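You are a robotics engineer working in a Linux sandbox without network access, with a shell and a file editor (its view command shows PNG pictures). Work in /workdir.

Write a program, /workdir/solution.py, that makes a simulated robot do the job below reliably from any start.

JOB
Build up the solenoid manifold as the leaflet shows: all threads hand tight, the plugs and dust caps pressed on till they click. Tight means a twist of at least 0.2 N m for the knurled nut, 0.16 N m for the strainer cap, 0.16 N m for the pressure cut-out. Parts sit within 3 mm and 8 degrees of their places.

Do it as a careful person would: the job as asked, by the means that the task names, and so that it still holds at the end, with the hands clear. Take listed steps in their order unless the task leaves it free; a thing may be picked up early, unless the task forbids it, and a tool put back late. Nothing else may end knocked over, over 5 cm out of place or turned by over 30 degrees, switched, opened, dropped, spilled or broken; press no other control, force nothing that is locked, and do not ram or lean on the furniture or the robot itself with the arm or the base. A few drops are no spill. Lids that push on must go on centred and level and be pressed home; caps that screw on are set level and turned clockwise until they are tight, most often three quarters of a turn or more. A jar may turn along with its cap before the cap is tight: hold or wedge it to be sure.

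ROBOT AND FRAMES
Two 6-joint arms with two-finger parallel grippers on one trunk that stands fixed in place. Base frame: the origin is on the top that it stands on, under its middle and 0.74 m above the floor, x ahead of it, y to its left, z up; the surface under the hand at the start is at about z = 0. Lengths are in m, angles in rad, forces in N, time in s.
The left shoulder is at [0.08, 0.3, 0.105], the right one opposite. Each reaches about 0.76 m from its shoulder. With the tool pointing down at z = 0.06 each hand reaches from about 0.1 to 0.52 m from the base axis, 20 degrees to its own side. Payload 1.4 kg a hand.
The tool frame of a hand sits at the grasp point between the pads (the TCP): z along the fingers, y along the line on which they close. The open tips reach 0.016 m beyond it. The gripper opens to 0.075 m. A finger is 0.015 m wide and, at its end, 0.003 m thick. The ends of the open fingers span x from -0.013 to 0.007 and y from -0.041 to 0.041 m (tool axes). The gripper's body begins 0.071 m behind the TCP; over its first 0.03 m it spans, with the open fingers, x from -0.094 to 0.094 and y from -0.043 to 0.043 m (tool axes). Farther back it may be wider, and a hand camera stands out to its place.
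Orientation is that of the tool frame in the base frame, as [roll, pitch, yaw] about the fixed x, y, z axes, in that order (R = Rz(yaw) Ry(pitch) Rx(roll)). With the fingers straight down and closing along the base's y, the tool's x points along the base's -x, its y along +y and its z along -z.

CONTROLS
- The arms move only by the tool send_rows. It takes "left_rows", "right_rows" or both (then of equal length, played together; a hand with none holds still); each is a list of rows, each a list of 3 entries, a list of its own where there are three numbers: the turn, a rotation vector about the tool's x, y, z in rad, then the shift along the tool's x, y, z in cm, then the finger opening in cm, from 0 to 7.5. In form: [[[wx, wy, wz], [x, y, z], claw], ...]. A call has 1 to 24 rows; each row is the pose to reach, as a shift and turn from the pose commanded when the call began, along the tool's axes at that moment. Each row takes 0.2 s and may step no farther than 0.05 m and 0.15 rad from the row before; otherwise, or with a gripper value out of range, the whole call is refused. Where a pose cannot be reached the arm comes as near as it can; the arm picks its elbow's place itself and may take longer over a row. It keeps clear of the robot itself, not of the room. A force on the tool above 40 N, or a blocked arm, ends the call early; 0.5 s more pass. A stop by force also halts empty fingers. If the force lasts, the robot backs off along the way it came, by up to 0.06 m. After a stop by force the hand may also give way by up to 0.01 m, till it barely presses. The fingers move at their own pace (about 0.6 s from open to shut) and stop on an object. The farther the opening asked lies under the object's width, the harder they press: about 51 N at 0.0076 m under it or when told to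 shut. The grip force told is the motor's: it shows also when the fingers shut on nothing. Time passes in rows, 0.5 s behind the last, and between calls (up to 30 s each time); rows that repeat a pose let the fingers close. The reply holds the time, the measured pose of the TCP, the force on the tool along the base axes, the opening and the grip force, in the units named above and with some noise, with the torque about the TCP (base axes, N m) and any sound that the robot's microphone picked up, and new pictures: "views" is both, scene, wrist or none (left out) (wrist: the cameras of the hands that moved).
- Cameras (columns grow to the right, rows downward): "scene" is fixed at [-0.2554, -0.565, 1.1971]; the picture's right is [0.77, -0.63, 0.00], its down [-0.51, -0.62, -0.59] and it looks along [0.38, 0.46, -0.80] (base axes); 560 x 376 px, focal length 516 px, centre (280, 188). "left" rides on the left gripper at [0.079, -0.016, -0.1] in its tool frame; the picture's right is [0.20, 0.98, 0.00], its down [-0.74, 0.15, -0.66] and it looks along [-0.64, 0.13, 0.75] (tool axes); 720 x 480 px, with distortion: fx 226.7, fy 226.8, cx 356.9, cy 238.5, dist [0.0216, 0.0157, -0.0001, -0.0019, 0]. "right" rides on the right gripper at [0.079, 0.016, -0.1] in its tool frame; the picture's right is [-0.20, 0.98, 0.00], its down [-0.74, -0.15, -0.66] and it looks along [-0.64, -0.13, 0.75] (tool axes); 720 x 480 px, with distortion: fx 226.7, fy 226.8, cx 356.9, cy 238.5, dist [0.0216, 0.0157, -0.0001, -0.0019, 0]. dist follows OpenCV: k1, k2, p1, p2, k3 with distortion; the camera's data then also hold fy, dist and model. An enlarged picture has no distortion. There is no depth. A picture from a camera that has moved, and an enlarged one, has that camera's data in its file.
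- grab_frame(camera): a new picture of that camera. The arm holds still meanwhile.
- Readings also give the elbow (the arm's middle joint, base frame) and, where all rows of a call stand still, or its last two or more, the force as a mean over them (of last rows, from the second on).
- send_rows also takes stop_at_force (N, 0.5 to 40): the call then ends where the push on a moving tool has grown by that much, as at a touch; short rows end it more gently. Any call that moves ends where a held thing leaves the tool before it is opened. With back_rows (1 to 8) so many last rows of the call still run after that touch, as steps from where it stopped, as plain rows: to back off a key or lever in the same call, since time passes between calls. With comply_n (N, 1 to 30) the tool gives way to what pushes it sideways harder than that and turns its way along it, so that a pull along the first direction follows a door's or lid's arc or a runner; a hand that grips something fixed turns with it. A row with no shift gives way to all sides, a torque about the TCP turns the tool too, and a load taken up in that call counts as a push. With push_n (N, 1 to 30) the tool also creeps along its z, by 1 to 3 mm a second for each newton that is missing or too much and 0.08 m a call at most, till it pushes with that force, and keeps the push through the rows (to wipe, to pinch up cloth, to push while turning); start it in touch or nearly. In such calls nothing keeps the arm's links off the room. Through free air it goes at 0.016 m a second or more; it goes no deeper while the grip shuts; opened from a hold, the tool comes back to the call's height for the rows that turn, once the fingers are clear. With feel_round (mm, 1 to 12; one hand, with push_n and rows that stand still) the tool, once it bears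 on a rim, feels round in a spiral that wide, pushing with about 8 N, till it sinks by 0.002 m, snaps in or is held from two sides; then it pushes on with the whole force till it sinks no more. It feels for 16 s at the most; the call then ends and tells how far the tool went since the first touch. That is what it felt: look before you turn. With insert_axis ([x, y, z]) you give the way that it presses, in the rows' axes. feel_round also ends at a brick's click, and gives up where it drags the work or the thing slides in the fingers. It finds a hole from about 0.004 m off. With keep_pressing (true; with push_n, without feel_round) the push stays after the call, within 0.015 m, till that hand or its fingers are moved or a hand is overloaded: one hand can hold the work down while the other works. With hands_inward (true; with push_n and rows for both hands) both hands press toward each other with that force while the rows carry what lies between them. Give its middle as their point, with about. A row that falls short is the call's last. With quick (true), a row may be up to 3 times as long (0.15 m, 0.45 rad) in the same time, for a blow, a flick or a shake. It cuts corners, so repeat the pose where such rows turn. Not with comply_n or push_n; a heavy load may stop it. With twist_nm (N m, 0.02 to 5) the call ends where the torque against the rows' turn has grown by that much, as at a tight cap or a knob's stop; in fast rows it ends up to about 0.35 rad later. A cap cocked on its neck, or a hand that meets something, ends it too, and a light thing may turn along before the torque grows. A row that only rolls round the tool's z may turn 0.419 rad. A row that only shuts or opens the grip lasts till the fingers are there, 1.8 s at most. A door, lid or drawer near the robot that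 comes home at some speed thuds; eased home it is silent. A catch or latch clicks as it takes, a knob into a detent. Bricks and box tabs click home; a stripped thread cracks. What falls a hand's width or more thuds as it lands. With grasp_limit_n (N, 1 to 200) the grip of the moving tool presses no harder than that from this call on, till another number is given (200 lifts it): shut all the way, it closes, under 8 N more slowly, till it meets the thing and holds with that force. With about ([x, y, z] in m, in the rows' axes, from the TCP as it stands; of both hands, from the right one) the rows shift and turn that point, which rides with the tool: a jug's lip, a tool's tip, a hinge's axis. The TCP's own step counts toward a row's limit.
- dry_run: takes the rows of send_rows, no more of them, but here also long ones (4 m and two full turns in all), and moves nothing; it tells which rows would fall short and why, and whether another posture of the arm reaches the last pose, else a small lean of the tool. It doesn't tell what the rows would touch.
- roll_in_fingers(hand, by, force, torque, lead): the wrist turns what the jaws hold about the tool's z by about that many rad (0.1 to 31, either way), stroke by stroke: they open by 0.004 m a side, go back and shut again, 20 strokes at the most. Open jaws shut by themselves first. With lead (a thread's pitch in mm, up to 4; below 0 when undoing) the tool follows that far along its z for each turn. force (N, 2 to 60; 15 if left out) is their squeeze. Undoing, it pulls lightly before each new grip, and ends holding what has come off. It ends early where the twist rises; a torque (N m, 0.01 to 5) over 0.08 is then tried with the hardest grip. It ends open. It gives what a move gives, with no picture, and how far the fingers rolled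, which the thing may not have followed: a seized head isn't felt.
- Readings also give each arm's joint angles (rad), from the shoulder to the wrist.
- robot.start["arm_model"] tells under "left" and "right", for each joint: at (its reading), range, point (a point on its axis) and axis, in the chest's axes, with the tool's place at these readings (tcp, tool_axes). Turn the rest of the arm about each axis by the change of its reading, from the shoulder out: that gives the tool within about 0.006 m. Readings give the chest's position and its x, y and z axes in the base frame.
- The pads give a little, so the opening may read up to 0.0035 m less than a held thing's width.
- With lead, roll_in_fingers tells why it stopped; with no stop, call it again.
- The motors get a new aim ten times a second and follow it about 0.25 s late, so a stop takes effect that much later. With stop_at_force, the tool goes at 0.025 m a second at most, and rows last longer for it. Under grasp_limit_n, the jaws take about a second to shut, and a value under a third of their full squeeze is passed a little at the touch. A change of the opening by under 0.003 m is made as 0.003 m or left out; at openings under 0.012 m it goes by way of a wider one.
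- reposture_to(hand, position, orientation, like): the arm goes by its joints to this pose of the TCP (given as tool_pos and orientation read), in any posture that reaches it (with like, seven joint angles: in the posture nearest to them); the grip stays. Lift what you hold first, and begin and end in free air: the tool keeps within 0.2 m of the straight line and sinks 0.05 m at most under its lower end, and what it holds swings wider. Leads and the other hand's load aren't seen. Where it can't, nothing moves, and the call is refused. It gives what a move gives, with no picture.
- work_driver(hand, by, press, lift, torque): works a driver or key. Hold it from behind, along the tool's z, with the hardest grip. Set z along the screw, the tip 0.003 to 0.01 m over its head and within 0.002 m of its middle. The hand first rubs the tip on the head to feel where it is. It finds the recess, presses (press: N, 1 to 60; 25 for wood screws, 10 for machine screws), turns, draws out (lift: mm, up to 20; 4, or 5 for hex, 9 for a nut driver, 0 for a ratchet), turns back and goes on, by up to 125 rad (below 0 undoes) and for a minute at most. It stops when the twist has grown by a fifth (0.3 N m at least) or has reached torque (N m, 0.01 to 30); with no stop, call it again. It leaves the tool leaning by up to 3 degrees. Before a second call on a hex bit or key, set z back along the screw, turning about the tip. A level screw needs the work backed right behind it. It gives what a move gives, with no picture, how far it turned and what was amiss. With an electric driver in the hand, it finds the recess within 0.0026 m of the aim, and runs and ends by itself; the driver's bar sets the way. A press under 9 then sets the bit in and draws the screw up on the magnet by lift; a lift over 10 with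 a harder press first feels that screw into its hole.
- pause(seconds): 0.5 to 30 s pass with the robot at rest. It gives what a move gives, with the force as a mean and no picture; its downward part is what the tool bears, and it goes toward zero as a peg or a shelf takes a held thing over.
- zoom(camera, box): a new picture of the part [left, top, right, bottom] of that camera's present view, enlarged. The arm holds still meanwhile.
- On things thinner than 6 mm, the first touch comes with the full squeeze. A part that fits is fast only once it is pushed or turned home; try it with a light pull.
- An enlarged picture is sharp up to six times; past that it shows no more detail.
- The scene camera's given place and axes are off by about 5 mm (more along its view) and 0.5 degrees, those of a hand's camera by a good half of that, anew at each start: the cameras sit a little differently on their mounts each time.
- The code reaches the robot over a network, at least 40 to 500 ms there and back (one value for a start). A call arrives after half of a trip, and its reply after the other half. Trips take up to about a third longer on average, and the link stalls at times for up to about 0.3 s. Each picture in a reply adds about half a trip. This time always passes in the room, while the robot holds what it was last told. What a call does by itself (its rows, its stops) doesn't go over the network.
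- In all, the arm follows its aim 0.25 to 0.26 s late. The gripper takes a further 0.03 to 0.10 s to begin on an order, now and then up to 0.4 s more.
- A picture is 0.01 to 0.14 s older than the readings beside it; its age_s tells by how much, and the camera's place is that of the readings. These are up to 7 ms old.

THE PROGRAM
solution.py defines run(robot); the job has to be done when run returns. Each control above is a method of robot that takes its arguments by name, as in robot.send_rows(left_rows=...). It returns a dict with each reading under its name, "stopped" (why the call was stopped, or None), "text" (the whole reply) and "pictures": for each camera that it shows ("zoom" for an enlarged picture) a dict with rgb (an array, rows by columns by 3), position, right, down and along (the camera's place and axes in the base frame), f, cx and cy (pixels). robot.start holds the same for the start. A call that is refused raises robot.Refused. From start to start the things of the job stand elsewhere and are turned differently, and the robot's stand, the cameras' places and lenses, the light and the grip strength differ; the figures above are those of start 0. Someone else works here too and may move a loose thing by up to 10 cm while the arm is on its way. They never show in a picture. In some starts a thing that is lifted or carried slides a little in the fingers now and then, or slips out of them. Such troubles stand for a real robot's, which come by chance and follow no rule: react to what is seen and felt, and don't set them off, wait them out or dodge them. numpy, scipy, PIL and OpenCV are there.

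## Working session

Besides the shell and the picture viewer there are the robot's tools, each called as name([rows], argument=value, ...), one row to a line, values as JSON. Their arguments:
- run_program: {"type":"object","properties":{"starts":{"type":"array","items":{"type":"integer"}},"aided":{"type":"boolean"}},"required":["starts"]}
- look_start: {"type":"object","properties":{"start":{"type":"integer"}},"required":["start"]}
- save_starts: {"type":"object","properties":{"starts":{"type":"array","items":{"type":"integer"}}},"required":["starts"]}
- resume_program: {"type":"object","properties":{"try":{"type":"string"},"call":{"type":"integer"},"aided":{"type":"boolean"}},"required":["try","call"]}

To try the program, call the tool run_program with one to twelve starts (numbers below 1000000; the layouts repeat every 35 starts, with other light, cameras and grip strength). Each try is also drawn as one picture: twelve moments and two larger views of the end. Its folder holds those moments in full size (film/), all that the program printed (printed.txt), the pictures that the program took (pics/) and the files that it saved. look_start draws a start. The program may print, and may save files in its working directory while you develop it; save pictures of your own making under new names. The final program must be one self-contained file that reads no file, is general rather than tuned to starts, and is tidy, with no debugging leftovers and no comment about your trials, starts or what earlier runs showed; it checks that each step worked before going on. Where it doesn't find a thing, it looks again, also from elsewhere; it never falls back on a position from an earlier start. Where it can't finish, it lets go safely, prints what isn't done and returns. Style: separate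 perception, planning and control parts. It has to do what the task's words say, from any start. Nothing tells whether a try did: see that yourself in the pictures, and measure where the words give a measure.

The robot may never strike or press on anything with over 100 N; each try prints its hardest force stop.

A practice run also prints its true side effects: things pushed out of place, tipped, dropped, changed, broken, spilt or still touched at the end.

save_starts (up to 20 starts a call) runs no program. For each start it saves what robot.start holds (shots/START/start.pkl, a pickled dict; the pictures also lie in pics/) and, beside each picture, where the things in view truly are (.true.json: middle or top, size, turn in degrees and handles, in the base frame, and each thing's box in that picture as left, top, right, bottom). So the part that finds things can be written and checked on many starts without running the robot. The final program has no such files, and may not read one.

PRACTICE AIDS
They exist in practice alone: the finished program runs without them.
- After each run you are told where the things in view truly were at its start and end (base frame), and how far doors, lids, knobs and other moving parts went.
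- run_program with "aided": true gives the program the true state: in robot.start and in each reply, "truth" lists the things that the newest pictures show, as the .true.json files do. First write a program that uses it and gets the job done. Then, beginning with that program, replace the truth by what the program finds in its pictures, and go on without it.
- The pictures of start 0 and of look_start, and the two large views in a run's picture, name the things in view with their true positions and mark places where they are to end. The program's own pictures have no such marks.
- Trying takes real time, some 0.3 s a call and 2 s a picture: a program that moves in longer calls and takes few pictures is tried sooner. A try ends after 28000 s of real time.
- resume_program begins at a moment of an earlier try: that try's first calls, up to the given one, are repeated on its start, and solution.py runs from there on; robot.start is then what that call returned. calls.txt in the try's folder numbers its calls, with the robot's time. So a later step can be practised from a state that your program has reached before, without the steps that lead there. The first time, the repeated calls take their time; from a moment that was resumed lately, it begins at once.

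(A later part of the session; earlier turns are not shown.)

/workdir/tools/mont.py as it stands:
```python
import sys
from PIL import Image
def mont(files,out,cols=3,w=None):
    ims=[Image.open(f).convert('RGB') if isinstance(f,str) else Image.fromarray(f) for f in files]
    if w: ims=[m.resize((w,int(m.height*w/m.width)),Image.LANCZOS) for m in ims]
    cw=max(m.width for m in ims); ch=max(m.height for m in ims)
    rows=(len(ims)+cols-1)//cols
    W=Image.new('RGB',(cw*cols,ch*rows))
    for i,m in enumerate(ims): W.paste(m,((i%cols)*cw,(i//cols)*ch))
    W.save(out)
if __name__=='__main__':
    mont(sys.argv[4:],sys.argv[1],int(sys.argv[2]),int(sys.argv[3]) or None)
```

run_program(starts=[0], aided=true)

```text
start 0: the program ran to its end; ended at 91 s after 93 calls; force stops 0; side effects: none; picture: runs/006_start0/film.png
truly, at the start (base frame, m): seal ring middle [0.221, 0.168, 0.004], turned 94.0 degrees; valve coil middle [0.174, 0.244, 0.02], turned -83.0 degrees; seal ring middle [0.328, 0.429, 0.004], turned 26.0 degrees; valve coil middle [0.252, 0.263, 0.02], turned 174.0 degrees; seal ring middle [0.377, 0.496, 0.004], turned 117.0 degrees; valve coil middle [0.451, 0.272, 0.02], turned -176.0 degrees; mesh strainer middle [0.502, 0.408, 0.024], turned 157.0 degrees; knurled nut middle [0.087, 0.135, 0.008], turned 127.0 degrees; coil plug middle [0.244, 0.093, 0.013], turned -1.0 degrees; knurled nut middle [0.145, 0.039, 0.008], turned -115.0 degrees; coil plug middle [0.357, 0.045, 0.021], turned 24.0 degrees; knurled nut middle [0.457, 0.031, 0.008], turned 108.0 degrees; coil plug middle [0.181, -0.092, 0.013], turned 8.0 degrees; strainer cap middle [0.275, 0.642, 0.014], turned -152.0 degrees; pressure cut-out middle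 [0.227, -0.3, 0.013], turned -18.0 degrees; dust cap middle [0.458, 0.095, 0.008], turned -158.0 degrees
truly, at the end (base frame, m): seal ring middle [0.221, 0.168, 0.004], turned 94.0 degrees; valve coil middle [0.174, 0.244, 0.02], turned -83.0 degrees; seal ring middle [0.328, 0.429, 0.004], turned 26.0 degrees; valve coil middle [0.252, 0.263, 0.02], turned 174.0 degrees; seal ring middle [0.377, 0.496, 0.004], turned 117.0 degrees; valve coil middle [0.451, 0.272, 0.02], turned -176.0 degrees; mesh strainer middle [0.502, 0.408, 0.024], turned 157.0 degrees; knurled nut middle [0.087, 0.135, 0.008], turned 127.0 degrees; coil plug middle [0.244, 0.093, 0.013], turned -1.0 degrees; knurled nut middle [0.145, 0.039, 0.008], turned -115.0 degrees; coil plug middle [0.357, 0.045, 0.021], turned 24.0 degrees; knurled nut middle [0.457, 0.031, 0.008], turned 108.0 degrees; coil plug middle [0.181, -0.092, 0.013], turned 8.0 degrees; strainer cap middle [0.275, 0.642, 0.014], turned -152.0 degrees; pressure cut-out middle [0.227, -0.3, 0.013], turned -18.0 degrees; dust cap middle [0.458, 0.095, 0.008], turned -158.0 degrees
] deg [ 0.0913 -0.     -0.034 ] F [1.3, -0.8, 0.0] None
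left cmd [0.25  0.124 0.08 ] err mm [-0.3 -1.8  0.1] deg [ 0.0913  0.1146 -0.034 ] F [1.9, -1.4, 0.4] None
left cmd [0.25  0.125 0.08 ] err mm [-1.  -1.1 -0.4] deg [ 0.2059  0.1145 -0.0342] F [-0.1, -1.6, -0.6] None
left cmd [0.25  0.124 0.08 ] err mm [-0.7 -0.3 -0.5] deg [ 0.0913 -0.     -0.034 ] F [-0.4, 0.3, 0.3] None
left cmd [0.25  0.123 0.08 ] err mm [-0.9  0.5 -0.5] deg [ 0.0913 -0.0001 -0.0913] F [-0.4, -0.2, -1.9] None
left cmd [0.25  0.122 0.08 ] err mm [-0.9  0.  -0.1] deg [ 0.0336 -0.1147 -0.3204] F [0.5, 0.0, 0.4] None
left cmd [0.25  0.121 0.08 ] err mm [-0.8  1.1  0.4] deg [ 0.0338 -0.1147 -0.2058] F [-1.0, 1.6, -0.2] None
left cmd [0.25 0.12 0.08] err mm [-0.1  1.4  0. ] deg [ 0.0232 -0.1146 -0.0912] F [-0.9, 1.7, -0.6] None
left cmd [0.25  0.12  0.081] err mm [-0.2  1.3 -0.8] deg [ 0.0232 -0.1146 -0.0912] F [-0.8, 1.8, -1.0] None
left cmd [0.25  0.12  0.082] err mm [-0.2  1.4 -1.8] deg [ 0.0232 -0.1146 -0.0912] F [-0.2, 1.2, -1.0] None
left cmd [0.25  0.12  0.083] err mm [-0.2  1.3 -1.5] deg [ 0.0232 -0.1146 -0.0912] F [-0.9, 0.4, -1.0] None
left cmd [0.25  0.12  0.084] err mm [-0.3  0.4 -1.2] deg [ 0.0232 -0.1146 -0.0912] F [-1.1, 1.7, -0.7] None
left cmd [0.25  0.12  0.085] err mm [-0.5  1.1 -1.3] deg [ 0.0913 -0.0001 -0.0913] F [-1.1, -0.2, -0.6] None
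left cmd [0.25  0.12  0.084] err mm [-0.6  0.7 -0.4] deg [ 0.0913 -0.0001 -0.0913] F [1.0, 0.8, -0.5] None
left cmd [0.25  0.12  0.083] err mm [-0.6  0.7  0.6] deg [ 0.0913 -0.0001 -0.0913] F [0.1, 0.9, -0.4] None
left cmd [0.25  0.12  0.082] err mm [-0.1  0.8  1.4] deg [ 0.0232 -0.1146 -0.0912] F [0.8, -0.4, 0.5] None
left cmd [0.25  0.12  0.081] err mm [-0.1  0.   1.5] deg [ 0.0232 -0.1146 -0.0912] F [0.1, -0.2, 0.3] None
left cmd [0.25 0.12 0.08] err mm [0.3 0.  2.1] deg [-0.0912 -0.2292  0.0232] F [1.0, -0.5, 1.0] None
left cmd [0.25 0.12 0.08] err mm [0.3 0.  2.1] deg [-0.0912 -0.2292  0.0232] F [0.2, 0.7, 1.1] None
left cmd [0.25 0.12 0.08] err mm [-0.1  1.   0.7] deg [ 0.0234 -0.1146  0.0234] F [0.5, 0.1, 0.9] None
left cmd [0.25 0.12 0.08] err mm [-0.1  1.1  0.7] deg [ 0.0234 -0.1146  0.0234] F [-0.5, 0.4, -0.4] None
left cmd [0.25 0.12 0.08] err mm [-0.1  1.1  0.7] deg [ 0.0234 -0.1146  0.0234] F [0.0, 0.1, -0.3] None
left cmd [0.25 0.12 0.15] err mm [-1.6 -0.7 -0.9] deg [ 0.0913  0.1145 -0.0913] F [-1.3, 2.2, -2.2] None
left cmd [0.2  0.55 0.15] err mm [ 0.4 -1.   0.4] deg [ 0.2467  0.001  -0.4815] F [-1.3, -2.8, -0.9] None
```

```bash
cd /workdir/runs/006_start0; head -90 printed.txt | cut -c1-220; head -5 calls.txt | cut -c1-300; python3 - <<'EOF'
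import pickle,sys
sys.path.insert(0,'/workdir/tools')
from mont import mont
L=pickle.load(open('log.pkl','rb'))
d={l['name']:l for l in L}
mont([d['v%d'%k]['pic']['rgb'] for k in (0,1,3,5,7,9,11,13,15)],'/tmp/a.png',3,600)
mont([d[k]['pic']['rgb'] for k in ('z1','z6','g7','g5','g2','g0')],'/tmp/b.png',3,600)
EOF
```

```text
left cmd [0.33 0.27 0.15] err mm [ 1.8 -0.2 -0.4] deg [-0.2059 -0.1144 -0.0915] F [2.7, 0.4, 2.0] None
clock: 1.4
left_tool_pos: [0.3318, 0.2698, 0.1496]
left_orientation: [-3.138, 0.002, 3.14]
left_contact_force: [2.7, 0.4, 2.0]
left_torque: [-0.02, -0.01, -0.07]
left_grip_width: 0.075
left_finger_force: 0.2
left_joint angles: [0.094, 0.175, 0.0, 1.538, 1.426, 1.567, 0.091]
left_elbow: [0.1251, 0.294, 0.365]
right_tool_pos: [0.3967, -0.2961, 0.1216]
right_orientation: [3.136, -0.026, -3.141]
right_contact_force: [0.2, 0.2, 0.8]
right_torque: [0.03, 0.03, 0.02]
right_grip_width: 0.075
right_finger_force: 0.2
right_joint angles: [0.007, 0.452, 0.0, 1.288, 1.428, 1.566, 0.007]
right_elbow: [0.1949, -0.2991, 0.343]
left joints allow a turn about the tool's z of: [2.269, -2.094]
chest position: [0.0001, 0.0001, 0.1051]
chest axes: [[1.0, 0.0, 0.0], [0.0, 1.0, 0.0], [0.0, 0.0, 1.0]] dict_keys(['stopped', 'text', 'clock', 'left_tool_pos', 'left_orientation', 'left_contact_force', 'left_torque', 'left_grip_width', 'left_finger_force', 'le
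t 1.421435832977295
left hand would fall short: row 1 (row 1: joint 4 at its end (1 is at the shoulder); short by 0.076 m and 0.0 rad; no clear posture reaches the last pose from here; it does with the tool turned by [0.0, -0.524, 0.0] rad 
left cmd [0.33 0.27 0.15] err mm [ 1.8 -0.2 -0.4] deg [-0.206  -0.1142 -0.206 ] F [2.5, 0.3, 1.0] None
t 1.3462984561920166 2.3408942222595215
left cmd [0.33 0.2  0.15] err mm [-1.  -0.3  0.6] deg [-0.3779 -0.1139 -0.2062] F [-1.4, 1.6, -1.1] None
t 1.5471603870391846 2.2118771076202393
left cmd [0.33 0.13 0.15] err mm [-0.4 -0.4  1.2] deg [-0.4921  0.1155 -0.2054] F [-1.5, 1.6, -1.9] None
t 1.8620800971984863 1.8979051113128662
left cmd [0.31 0.06 0.14] err mm [0.2 1.  1.3] deg [-0.6904  0.2096  0.5963] F [-2.2, 2.2, -1.8] None
t 1.5178437232971191 2.219280958175659
left cmd [0.31 0.06 0.14] err mm [-0.6 -0.3 -1.4] deg [ 0.1528  0.4488 -0.7118] F [0.9, -2.0, 1.4] None
t 2.028017282485962 2.2760684490203857
left cmd [0.33 0.13 0.15] err mm [ 0.2 -0.4  0.9] deg [ 0.1458  0.0145 -0.3097] F [2.0, -2.0, 2.1] None
t 1.336911916732788 2.253607988357544
left cmd [0.33 0.2  0.15] err mm [ 0.  -0.9 -0.1] deg [ 0.3229 -0.1492 -0.3101] F [3.8, -0.7, 3.5] None
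t 1.273327112197876 2.5261006355285645
left cmd [0.33 0.27 0.15] err mm [ 0.2  1.3 -0.1] deg [ 0.5433  0.1145 -0.137 ] F [-0.5, -1.0, -0.9] None
t 1.9064176082611084 2.1724748611450195
left cmd [0.33 0.27 0.15] err mm [1.5 0.  0. ] deg [0.0983 0.2141 0.7684] F [2.0, 0.1, 1.5] None
t 4.055342435836792 2.572683334350586
left cmd [0.33 0.2  0.15] err mm [-4.   0.4 -0.6] deg [-0.0722  0.2011  0.2524] F [-2.2, 1.4, -1.9] None
t 1.947981357574463 1.9528224468231201
left cmd [0.33 0.13 0.15] err mm [-0.6  2.  -0.4] deg [-0.2463 -0.0137  0.6538] F [-2.0, 2.5, -1.8] None
t 1.4281892776489258 2.1467537879943848
left cmd [0.33 0.13 0.2 ] err mm [-0.6 -1.5 -0.1] deg [ 0.211   0.538  -0.6008] F [1.7, -0.8, 1.1] None
t 3.471865177154541 2.3720343112945557
left cmd [0.33 0.2  0.2 ] err mm [ 0.4 -1.6 -0.3] deg [ 0.0758  0.0567 -0.8419] F [1.1, -1.0, -0.7] None
t 1.3792047500610352 2.0372326374053955
left cmd [0.33 0.2  0.3 ] err mm [ 0.  -0.6 -1.6] deg [-0.0255  0.2865 -0.2277] F [-0.8, 2.3, -2.6] None
t 1.9864614009857178 1.9650344848632812
left cmd [0.25 0.2  0.15] err mm [-1.2  0.4  3. ] deg [ 0.0905 -0.4012 -0.2055] F [0.2, -0.8, 0.8] None
t 2.2958831787109375 2.031982421875
left cmd [0.25 0.12 0.08] err mm [-1.8 -1.9  2.3] deg [-0.0916 -0.1717 -0.206 ] F [-0.2, 0.7, 1.6] None
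t 1.6081690788269043 2.06795334815979
left cmd [0.251 0.12  0.08 ] err mm [-1.6 -1.8  1.3] deg [-0.0914 -0.1718 -0.0914] F [-0.1, -0.4, 0.0] None
left cmd [0.252 0.12  0.08 ] err mm [-2.6 -1.8  1.3] deg [-0.0914 -0.1718 -0.0914] F [0.4, -0.1, 0.5] None
left cmd [0.253 0.12  0.08 ] err mm [-3.3 -1.3  0.9] deg [-0.034  -0.1146 -0.0913] F [-0.7, 0.4, -1.0] None
left cmd [0.254 0.12  0.08 ] err mm [-2.7 -0.6  0.2] deg [ 0.0913 -0.0001 -0.0913] F [-1.4, 1.4, -0.9] None
left cmd [0.255 0.12  0.08 ] err mm [-2.   0.4  0. ] deg [ 0.0913 -0.     -0.034 ] F [-1.5, 0.4, -0.9] None
left cmd [0.254 0.12  0.08 ] err mm [-1.1  0.1  0.1] deg [ 0.0913 -0.0001 -0.0913] F [-1.4, 1.0, 0.3] None
left cmd [0.253 0.12  0.08 ] err mm [-0.8 -0.4  0.2] deg [ 0.0913 -0.0002 -0.2058] F [-1.3, 0.8, 0.3] None
left cmd [0.252 0.12  0.08 ] err mm [ 0.2 -0.4  0.2] deg [ 0.0233 -0.     -0.2058] F [0.3, -0.7, 0.7] None
left cmd [0.251 0.12  0.08 ] err mm [ 0.8 -0.5  0.1] deg [ 0.0913 -0.0002 -0.2058] F [0.8, 0.0, 0.7] None
left cmd [0.25 0.12 0.08] err mm [ 0.7  0.2 -0.3] deg [ 0.0913 -0.0002 -0.2058] F [1.8, -0.7, 0.8] None
left cmd [0.25  0.121 0.08 ] err mm [ 0.4  0.  -0.4] deg [ 0.0913  0.1145 -0.0913] F [1.4, -1.3, 0.2] None
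left cmd [0.25  0.122 0.08 ] err mm [ 0.4 -0.9  0.2] deg [ 0.0913 -0.0001 -0.0913] F [1.5, -2.0, 0.5] None
left cmd [0.25  0.123 0.08 ] err mm [ 0.8 -1.5  0.2] deg [ 0.0913 -0.     -0.034 ] F [1.3, -0.8, 0.0] None
left cmd [0.25  0.124 0.08 ] err mm [-0.3 -1.8  0.1] deg [ 0.0913  0.1146 -0.034 ] F [1.9, -1.4, 0.4] None
left cmd [0.25  0.125 0.08 ] err mm [-1.  -1.1 -0.4] deg [ 0.2059  0.1145 -0.0342] F [-0.1, -1.6, -0.6] None
left cmd [0.25  0.124 0.08 ] err mm [-0.7 -0.3 -0.5] deg [ 0.0913 -0.     -0.034 ] F [-0.4, 0.3, 0.3] None
left cmd [0.25  0.123 0.08 ] err mm [-0.9  0.5 -0.5] deg [ 0.0913 -0.0001 -0.0913] F [-0.4, -0.2, -1.9] None
left cmd [0.25  0.122 0.08 ] err mm [-0.9  0.  -0.1] deg [ 0.0336 -0.1147 -0.3204] F [0.5, 0.0, 0.4] None
left cmd [0.25  0.121 0.08 ] err mm [-0.8  1.1  0.4] deg [ 0.0338 -0.1147 -0.2058] F [-1.0, 1.6, -0.2] None
left cmd [0.25 0.12 0.08] err mm [-0.1  1.4  0. ] deg [ 0.0232 -0.1146 -0.0912] F [-0.9, 1.7, -0.6] None
left cmd [0.25  0.12  0.081] err mm [-0.2  1.3 -0.8] deg [ 0.0232 -0.1146 -0.0912] F [-0.8, 1.8, -1.0] None
left cmd [0.25  0.12  0.082] err mm [-0.2  1.4 -1.8] deg [ 0.0232 -0.1146 -0.0912] F [-0.2, 1.2, -1.0] None
left cmd [0.25  0.12  0.083] err mm [-0.2  1.3 -1.5] deg [ 0.0232 -0.1146 -0.0912] F [-0.9, 0.4, -1.0] None
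left cmd [0.25  0.12  0.084] err mm [-0.3  0.4 -1.2] deg [ 0.0232 -0.1146 -0.0912] F [-1.1, 1.7, -0.7] None
left cmd [0.25  0.12  0.085] err mm [-0.5  1.1 -1.3] deg [ 0.0913 -0.0001 -0.0913] F [-1.1, -0.2, -0.6] None
left cmd [0.25  0.12  0.084] err mm [-0.6  0.7 -0.4] deg [ 0.0913 -0.0001 -0.0913] F [1.0, 0.8, -0.5] None
left cmd [0.25  0.12  0.083] err mm [-0.6  0.7  0.6] deg [ 0.0913 -0.0001 -0.0913] F [0.1, 0.9, -0.4] None
left cmd [0.25  0.12  0.082] err mm [-0.1  0.8  1.4] deg [ 0.0232 -0.1146 -0.0912] F [0.8, -0.4, 0.5] None
left cmd [0.25  0.12  0.081] err mm [-0.1  0.   1.5] deg [ 0.0232 -0.1146 -0.0912] F [0.1, -0.2, 0.3] None
left cmd [0.25 0.12 0.08] err mm [0.3 0.  2.1] deg [-0.0912 -0.2292  0.0232] F [1.0, -0.5, 1.0] None
left cmd [0.25 0.12 0.08] err mm [0.3 0.  2.1] deg [-0.0912 -0.2292  0.0232] F [0.2, 0.7, 1.1] None
left cmd [0.25 0.12 0.08] err mm [-0.1  1.   0.7] deg [ 0.0234 -0.1146  0.0234] F [0.5, 0.1, 0.9] None
left cmd [0.25 0.12 0.08] err mm [-0.1  1.1  0.7] deg [ 0.0234 -0.1146  0.0234] F [-0.5, 0.4, -0.4] None
left cmd [0.25 0.12 0.08] err mm [-0.1  1.1  0.7] deg [ 0.0234 -0.1146  0.0234] F [0.0, 0.1, -0.3] None
left cmd [0.25 0.12 0.15] err mm [-1.6 -0.7 -0.9] deg [ 0.0913  0.1145 -0.0913] F [-1.3, 2.2, -2.2] None
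1 1.4 s send_rows
2 1.6 s dry_run
3 2.8 s send_rows
4 3.0 s grab_frame
5 3.2 s zoom
```

View /tmp/a.png

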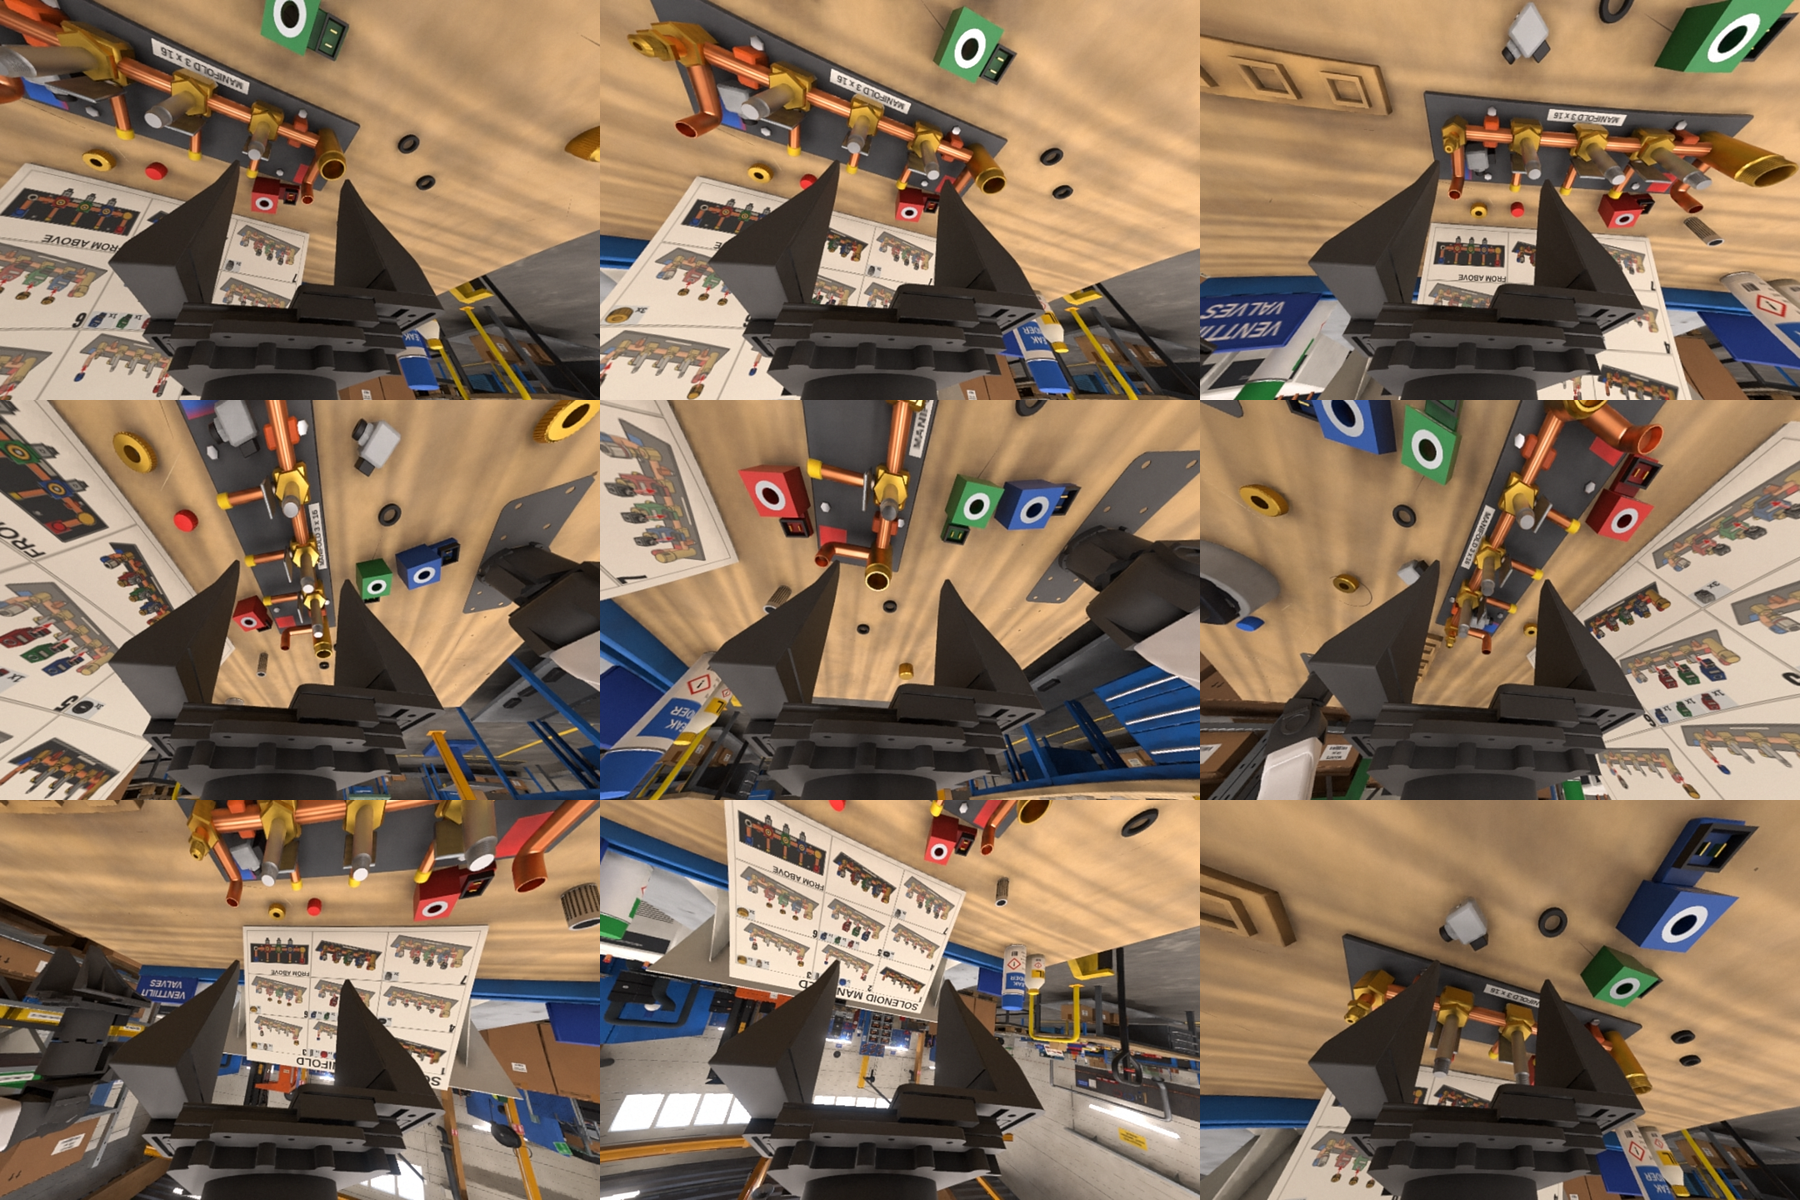

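View /tmp/b.png

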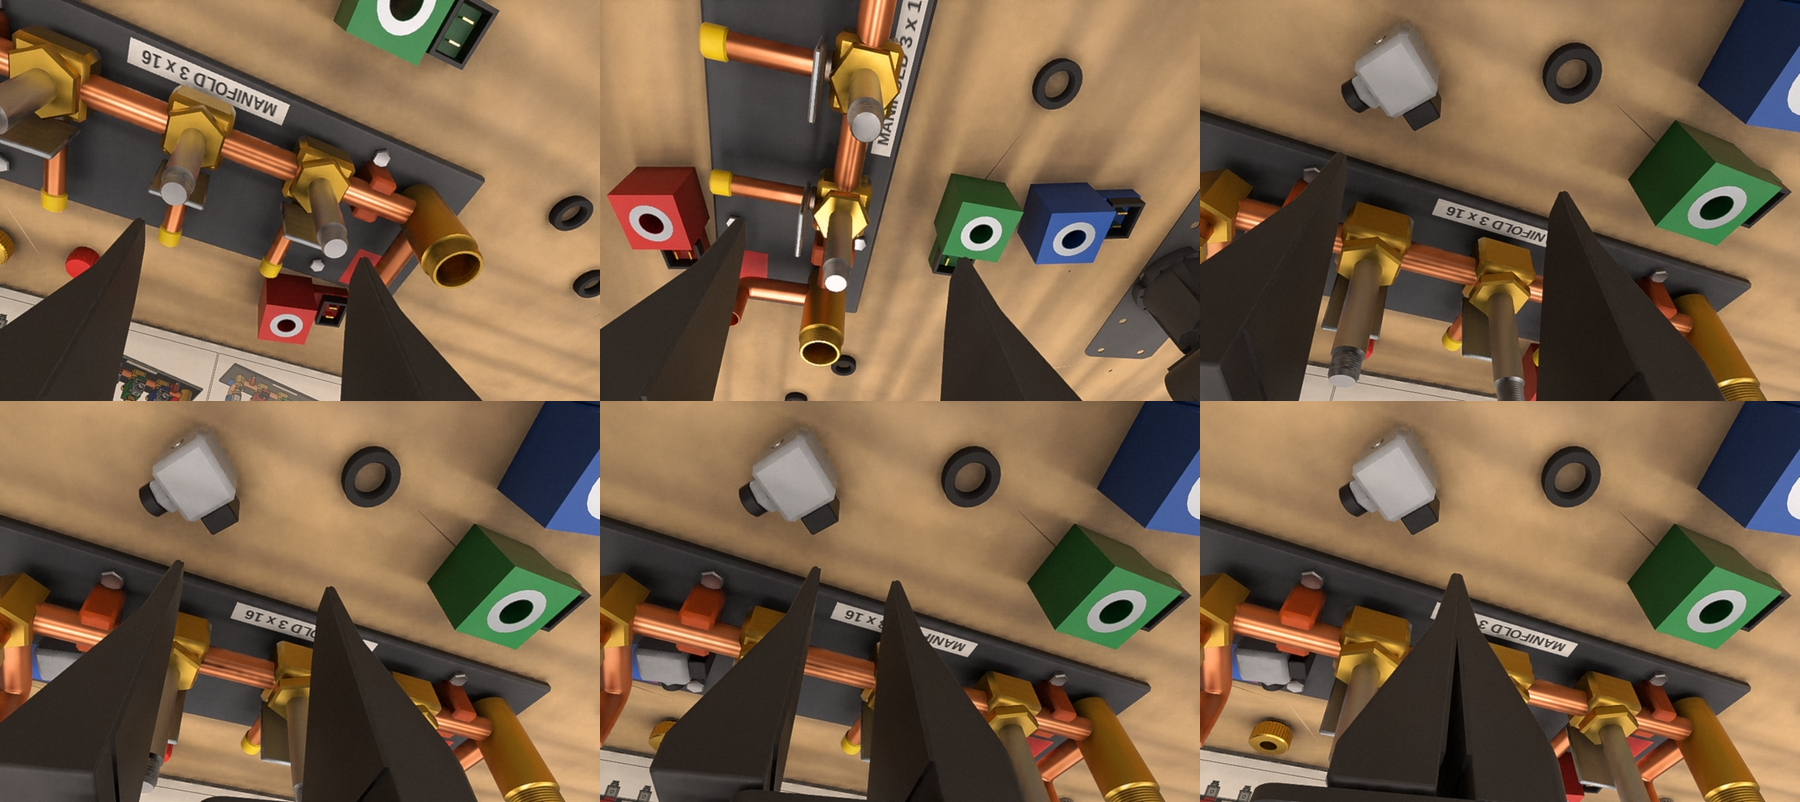

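```bash
cd /workdir; cat > tools/view.py <<'EOF'
import numpy as np, cv2
def grid(img,scale=2,step=50,box=None):
    x0,y0=0,0
    if box: x0,y0,x1,y1=box; img=img[y0:y1,x0:x1]
    im=cv2.resize(img,None,fx=scale,fy=scale,interpolation=cv2.INTER_CUBIC).copy()
    for x in range((x0//step+1)*step,x0+img.shape[1],step):
        for y in range((y0//step+1)*step,y0+img.shape[0],step):
            cv2.drawMarker(im,(int((x-x0+.5)*scale),int((y-y0+.5)*scale)),(0,255,255),cv2.MARKER_CROSS,5,1)
        cv2.putText(im,str(x),(int((x-x0)*scale)-10,12),0,0.4,(0,255,255),1)
    for y in range((y0//step+1)*step,y0+img.shape[0],step):
        cv2.putText(im,str(y),(0,int((y-y0)*scale)+4),0,0.4,(0,255,255),1)
    return im
EOF
python3 - <<'EOF'
import pickle,sys
sys.path.insert(0,'/workdir/tools')
from mont import mont
from view import grid
L=pickle.load(open('/workdir/runs/006_start0/log.pkl','rb'))
d={l['name']:l for l in L}
mont([grid(d[k]['pic']['rgb'],1.7) for k in ('s0','s1','s2')]+[grid(d['z3']['pic']['rgb'],1.32)],'/tmp/a.png',2)
for k in ('s0','s1','s2','z3'): print({a:b for a,b in d[k]['pic'].items() if a!='rgb'})
print(d['v3']['truth'][:2])
EOF
```

```text
{'position': array([-0.2554, -0.565 ,  1.1971]), 'right': array([ 0.7742, -0.6329,  0.    ]), 'down': array([-0.5093, -0.623 , -0.5936]), 'along': array([ 0.3757,  0.4596, -0.8047]), 'f': 3110.3, 'cx': 385.4, 'cy': 507.1, 'age_s': 0.111}
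{'position': array([-0.2554, -0.565 ,  1.1971]), 'right': array([ 0.7742, -0.6329,  0.    ]), 'down': array([-0.5093, -0.623 , -0.5936]), 'along': array([ 0.3757,  0.4596, -0.8047]), 'f': 3110.3, 'cx': 246.9, 'cy': 356.6, 'age_s': 0.079}
{'position': array([-0.2554, -0.565 ,  1.1971]), 'right': array([ 0.7742, -0.6329,  0.    ]), 'down': array([-0.5093, -0.623 , -0.5936]), 'along': array([ 0.3757,  0.4596, -0.8047]), 'f': 3110.3, 'cx': 84.3, 'cy': 188.0, 'age_s': 0.057}
{'position': array([0.2305, 0.0694, 0.2408]), 'right': array([ 0.086 ,  0.9962, -0.0125]), 'down': array([ 0.753 , -0.0568,  0.6556]), 'along': array([ 0.6524, -0.0657, -0.755 ]), 'f': 462.1, 'cx': 314.5, 'cy': 357.0, 'age_s': 0.048}
[{'name': 'seal ring', 'centre': [0.221, 0.168, 0.004], 'size': [0.023, 0.023, 0.008], 'yaw': 94.0, 'tilt': 0, 'foot_top_z': [0.0, 0.008]}, {'name': 'valve coil', 'centre': [0.174, 0.244, 0.02], 'size': [0.038, 0.071, 0.04], 'yaw': -83.0, 'tilt': 0, 'foot_top_z': [0.0, 0.04]}]
```

View /tmp/a.png

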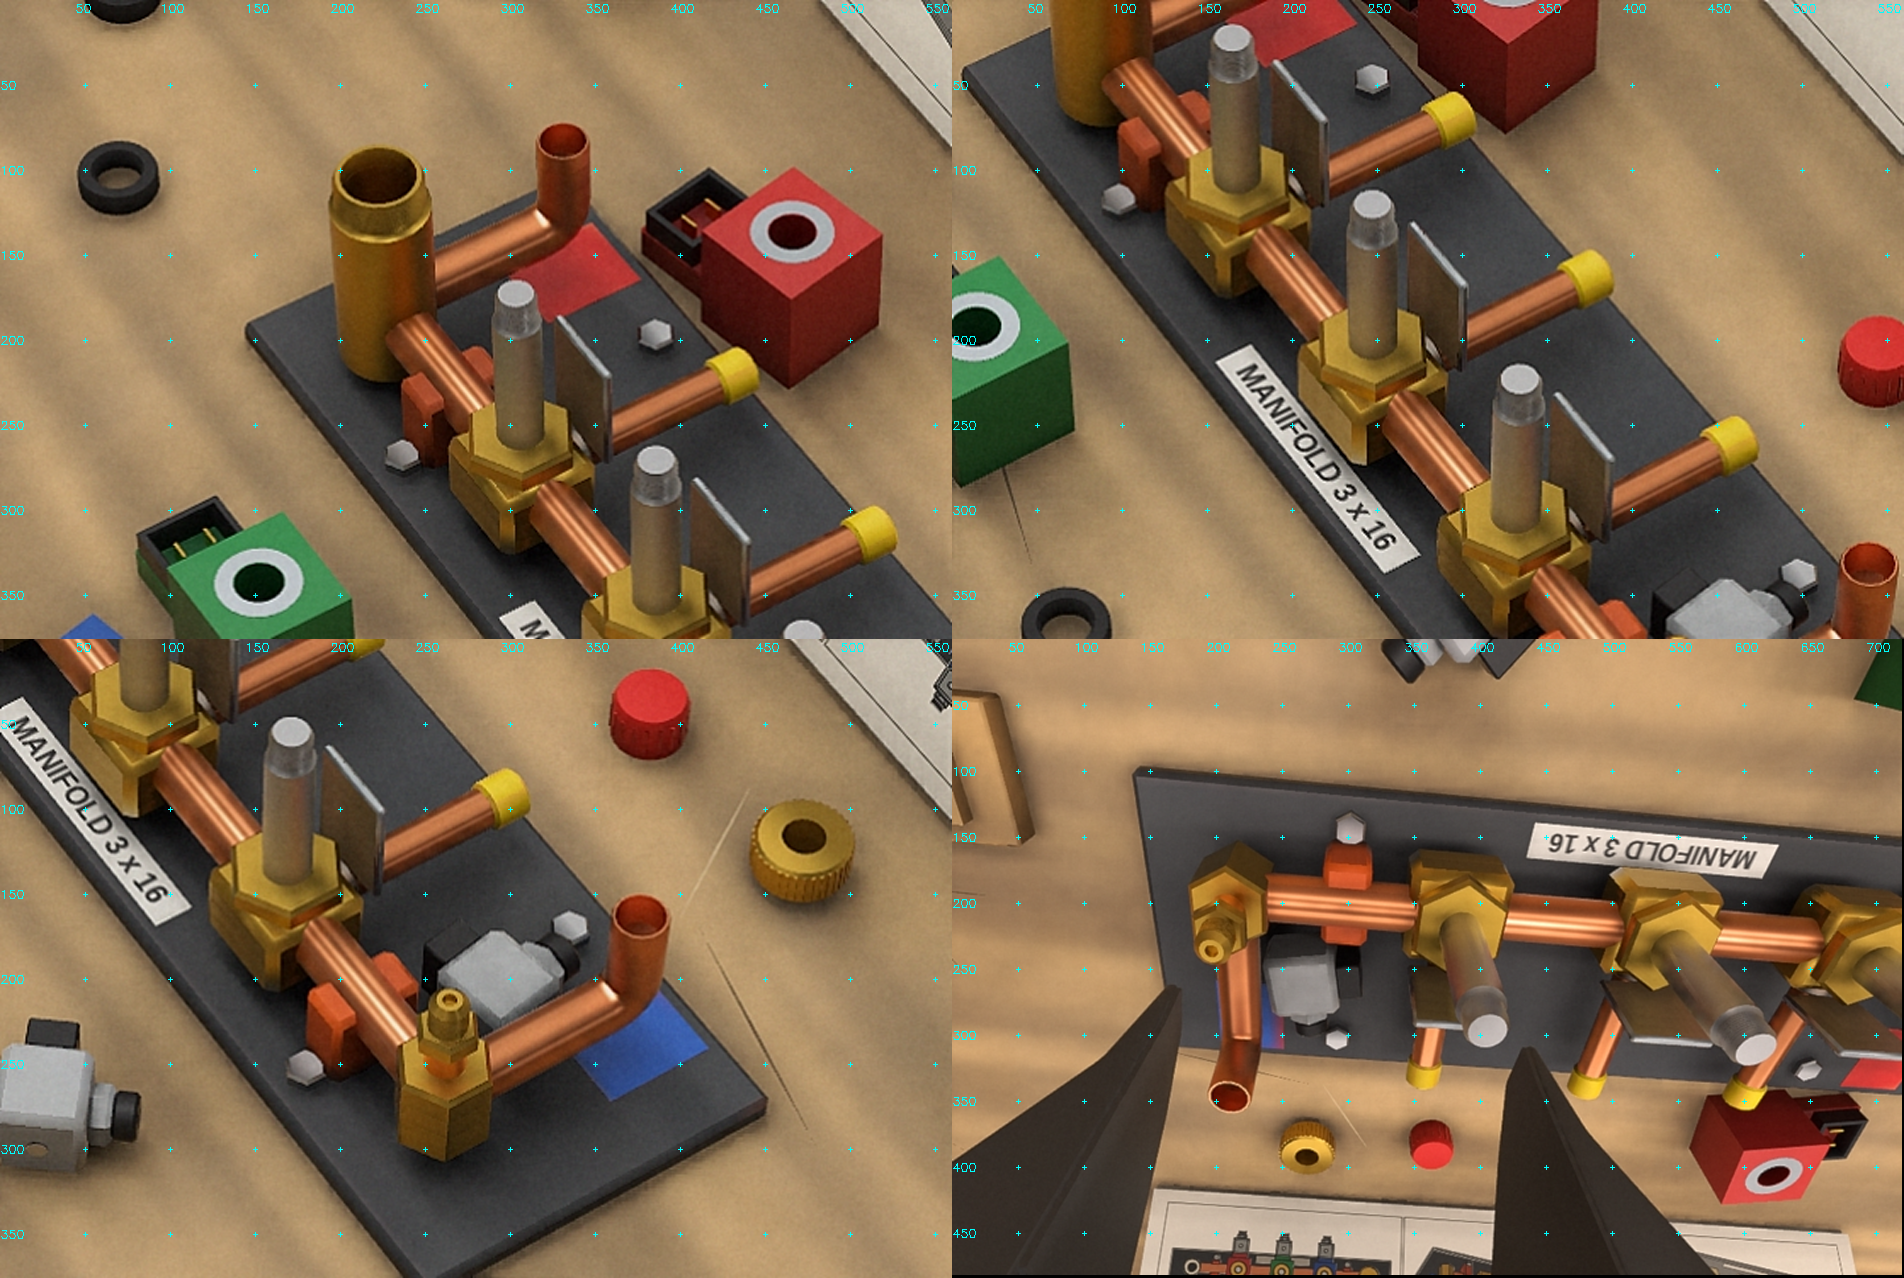

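```bash
cd /workdir; cat > /tmp/t.py <<'EOF'
import pickle,numpy as np
from scipy.optimize import least_squares
from scipy.spatial.transform import Rotation as Rot
np.set_printoptions(precision=4,suppress=True,linewidth=170)
L=pickle.load(open('/workdir/runs/006_start0/log.pkl','rb'))
d={l['name']:l['pic'] for l in L}
obs={'s0':dict(FL=(145,194),H=(223,102),RS=(331,82),P1=(303,173),P2=(386,271),G=(152,342),RC=(466,136),ring=(70,101),Y1=(431,220),Y2=(512,313),b1=(236,267),b2=(385,195)),
's2':dict(P3=(171,54),N=(264,212),BS=(376,163),BR=(451,271),b3=(179,251),b4=(335,168),cap=(382,35),nut=(472,117),Y3=(295,92)),
'z3':dict(FR=(138,96),N=(196,236),BS=(210,347),P3=(407,294),P2=(608,310),b3=(302,143),b4=(292,302),b2=(648,326),nut=(269,391),cap=(363,385),RC=(622,406),Y3=(357,330),Y2=(481,337),Y1=(600,344))}
def model(x):
    m=dict(zip('mx my yaw pitch zp xh zh ys zs zn xs yf yb xe yy zy xb yb1 yb2 zb'.split(),x))
    P=dict(P1=(-m['pitch'],0,m['zp']),P2=(0,0,m['zp']),P3=(m['pitch'],0,m['zp']),H=(-m['xh'],0,m['zh']),RS=(-m['xh'],m['ys'],m['zs']),BS=(m['xs'],m['ys'],m['zs']),N=(m['xs'],0,m['zn']),
     FL=(-m['xe'],m['yf'],.008),FR=(m['xe'],m['yf'],.008),BR=(m['xe'],m['yb'],.008),Y1=(-m['pitch'],m['yy'],m['zy']),Y2=(0,m['yy'],m['zy']),Y3=(m['pitch'],m['yy'],m['zy']),
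     b1=(-m['xb'],m['yb1'],m['zb']),b2=(-m['xb'],m['yb2'],m['zb']),b3=(m['xb'],m['yb1'],m['zb']),b4=(m['xb'],m['yb2'],m['zb']))
    R=Rot.from_rotvec([0,0,m['yaw']]).as_matrix()
    P={k:R@np.array(v)+[m['mx'],m['my'],0] for k,v in P.items()}
    P.update(cap=np.array([.458,.095,.016]),nut=np.array([.457,.031,.016]),ring=np.array([.328,.429,.008]))
    for k,c,y in (('G',(.252,.263),174),('RC',(.451,.272),-176)):
        P[k]=np.r_[c,0.04]+Rot.from_rotvec([0,0,np.radians(y)]).apply([0,0.0165,0])
    return m,P
def res(x):
    m,P=model(x[:20]);r=[]
    for v,o in obs.items():
        c=d[v];e=x[20:26] if v[0]=='s' else x[26:32]
        R=Rot.from_rotvec(e[:3]).as_matrix()@np.array([c['right'],c['down'],c['along']]).T
        for k,uv in o.items():
            q=R.T@(P[k]-c['position']-e[3:]); r+=list(c['f']*q[:2]/q[2]+[c['cx'],c['cy']]-uv)
    return np.r_[r,x[23:26]/0.005]
x=np.r_[.33,.16,-1.6,.07,.1,.13,.07,.06,.06,.06,.13,-.03,.08,.16,.07,.025,.1,-.02,.06,.012,np.zeros(12)]
s=least_squares(res,x);m,P=model(s.x[:20]);print({k:round(v,4) for k,v in m.items()},s.x[20:26],s.x[26:],np.abs(s.fun).max(),s.fun.std())
EOF
python3 /tmp/t.py
```

```text
{'mx': np.float64(0.3292), 'my': np.float64(0.166), 'yaw': np.float64(-1.6793), 'pitch': np.float64(0.0717), 'zp': np.float64(0.1075), 'xh': np.float64(0.1479), 'zh': np.float64(0.089), 'ys': np.float64(0.0617), 'zs': np.float64(0.0683), 'zn': np.float64(0.0764), 'xs': np.float64(0.1478), 'yf': np.float64(-0.0299), 'yb': np.float64(0.0841), 'xe': np.float64(0.1831), 'yy': np.float64(0.0724), 'zy': np.float64(0.0316), 'xb': np.float64(0.1097), 'yb1': np.float64(-0.0187), 'yb2': np.float64(0.0694), 'zb': np.float64(0.0151)} [ 0.0022  0.0029  0.0093  0.0035  0.0004 -0.006 ] [ 0.0211 -0.0034  0.0665  0.0031 -0.0054 -0.0018] 3.9873560167855544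 0.8172448058856129
```

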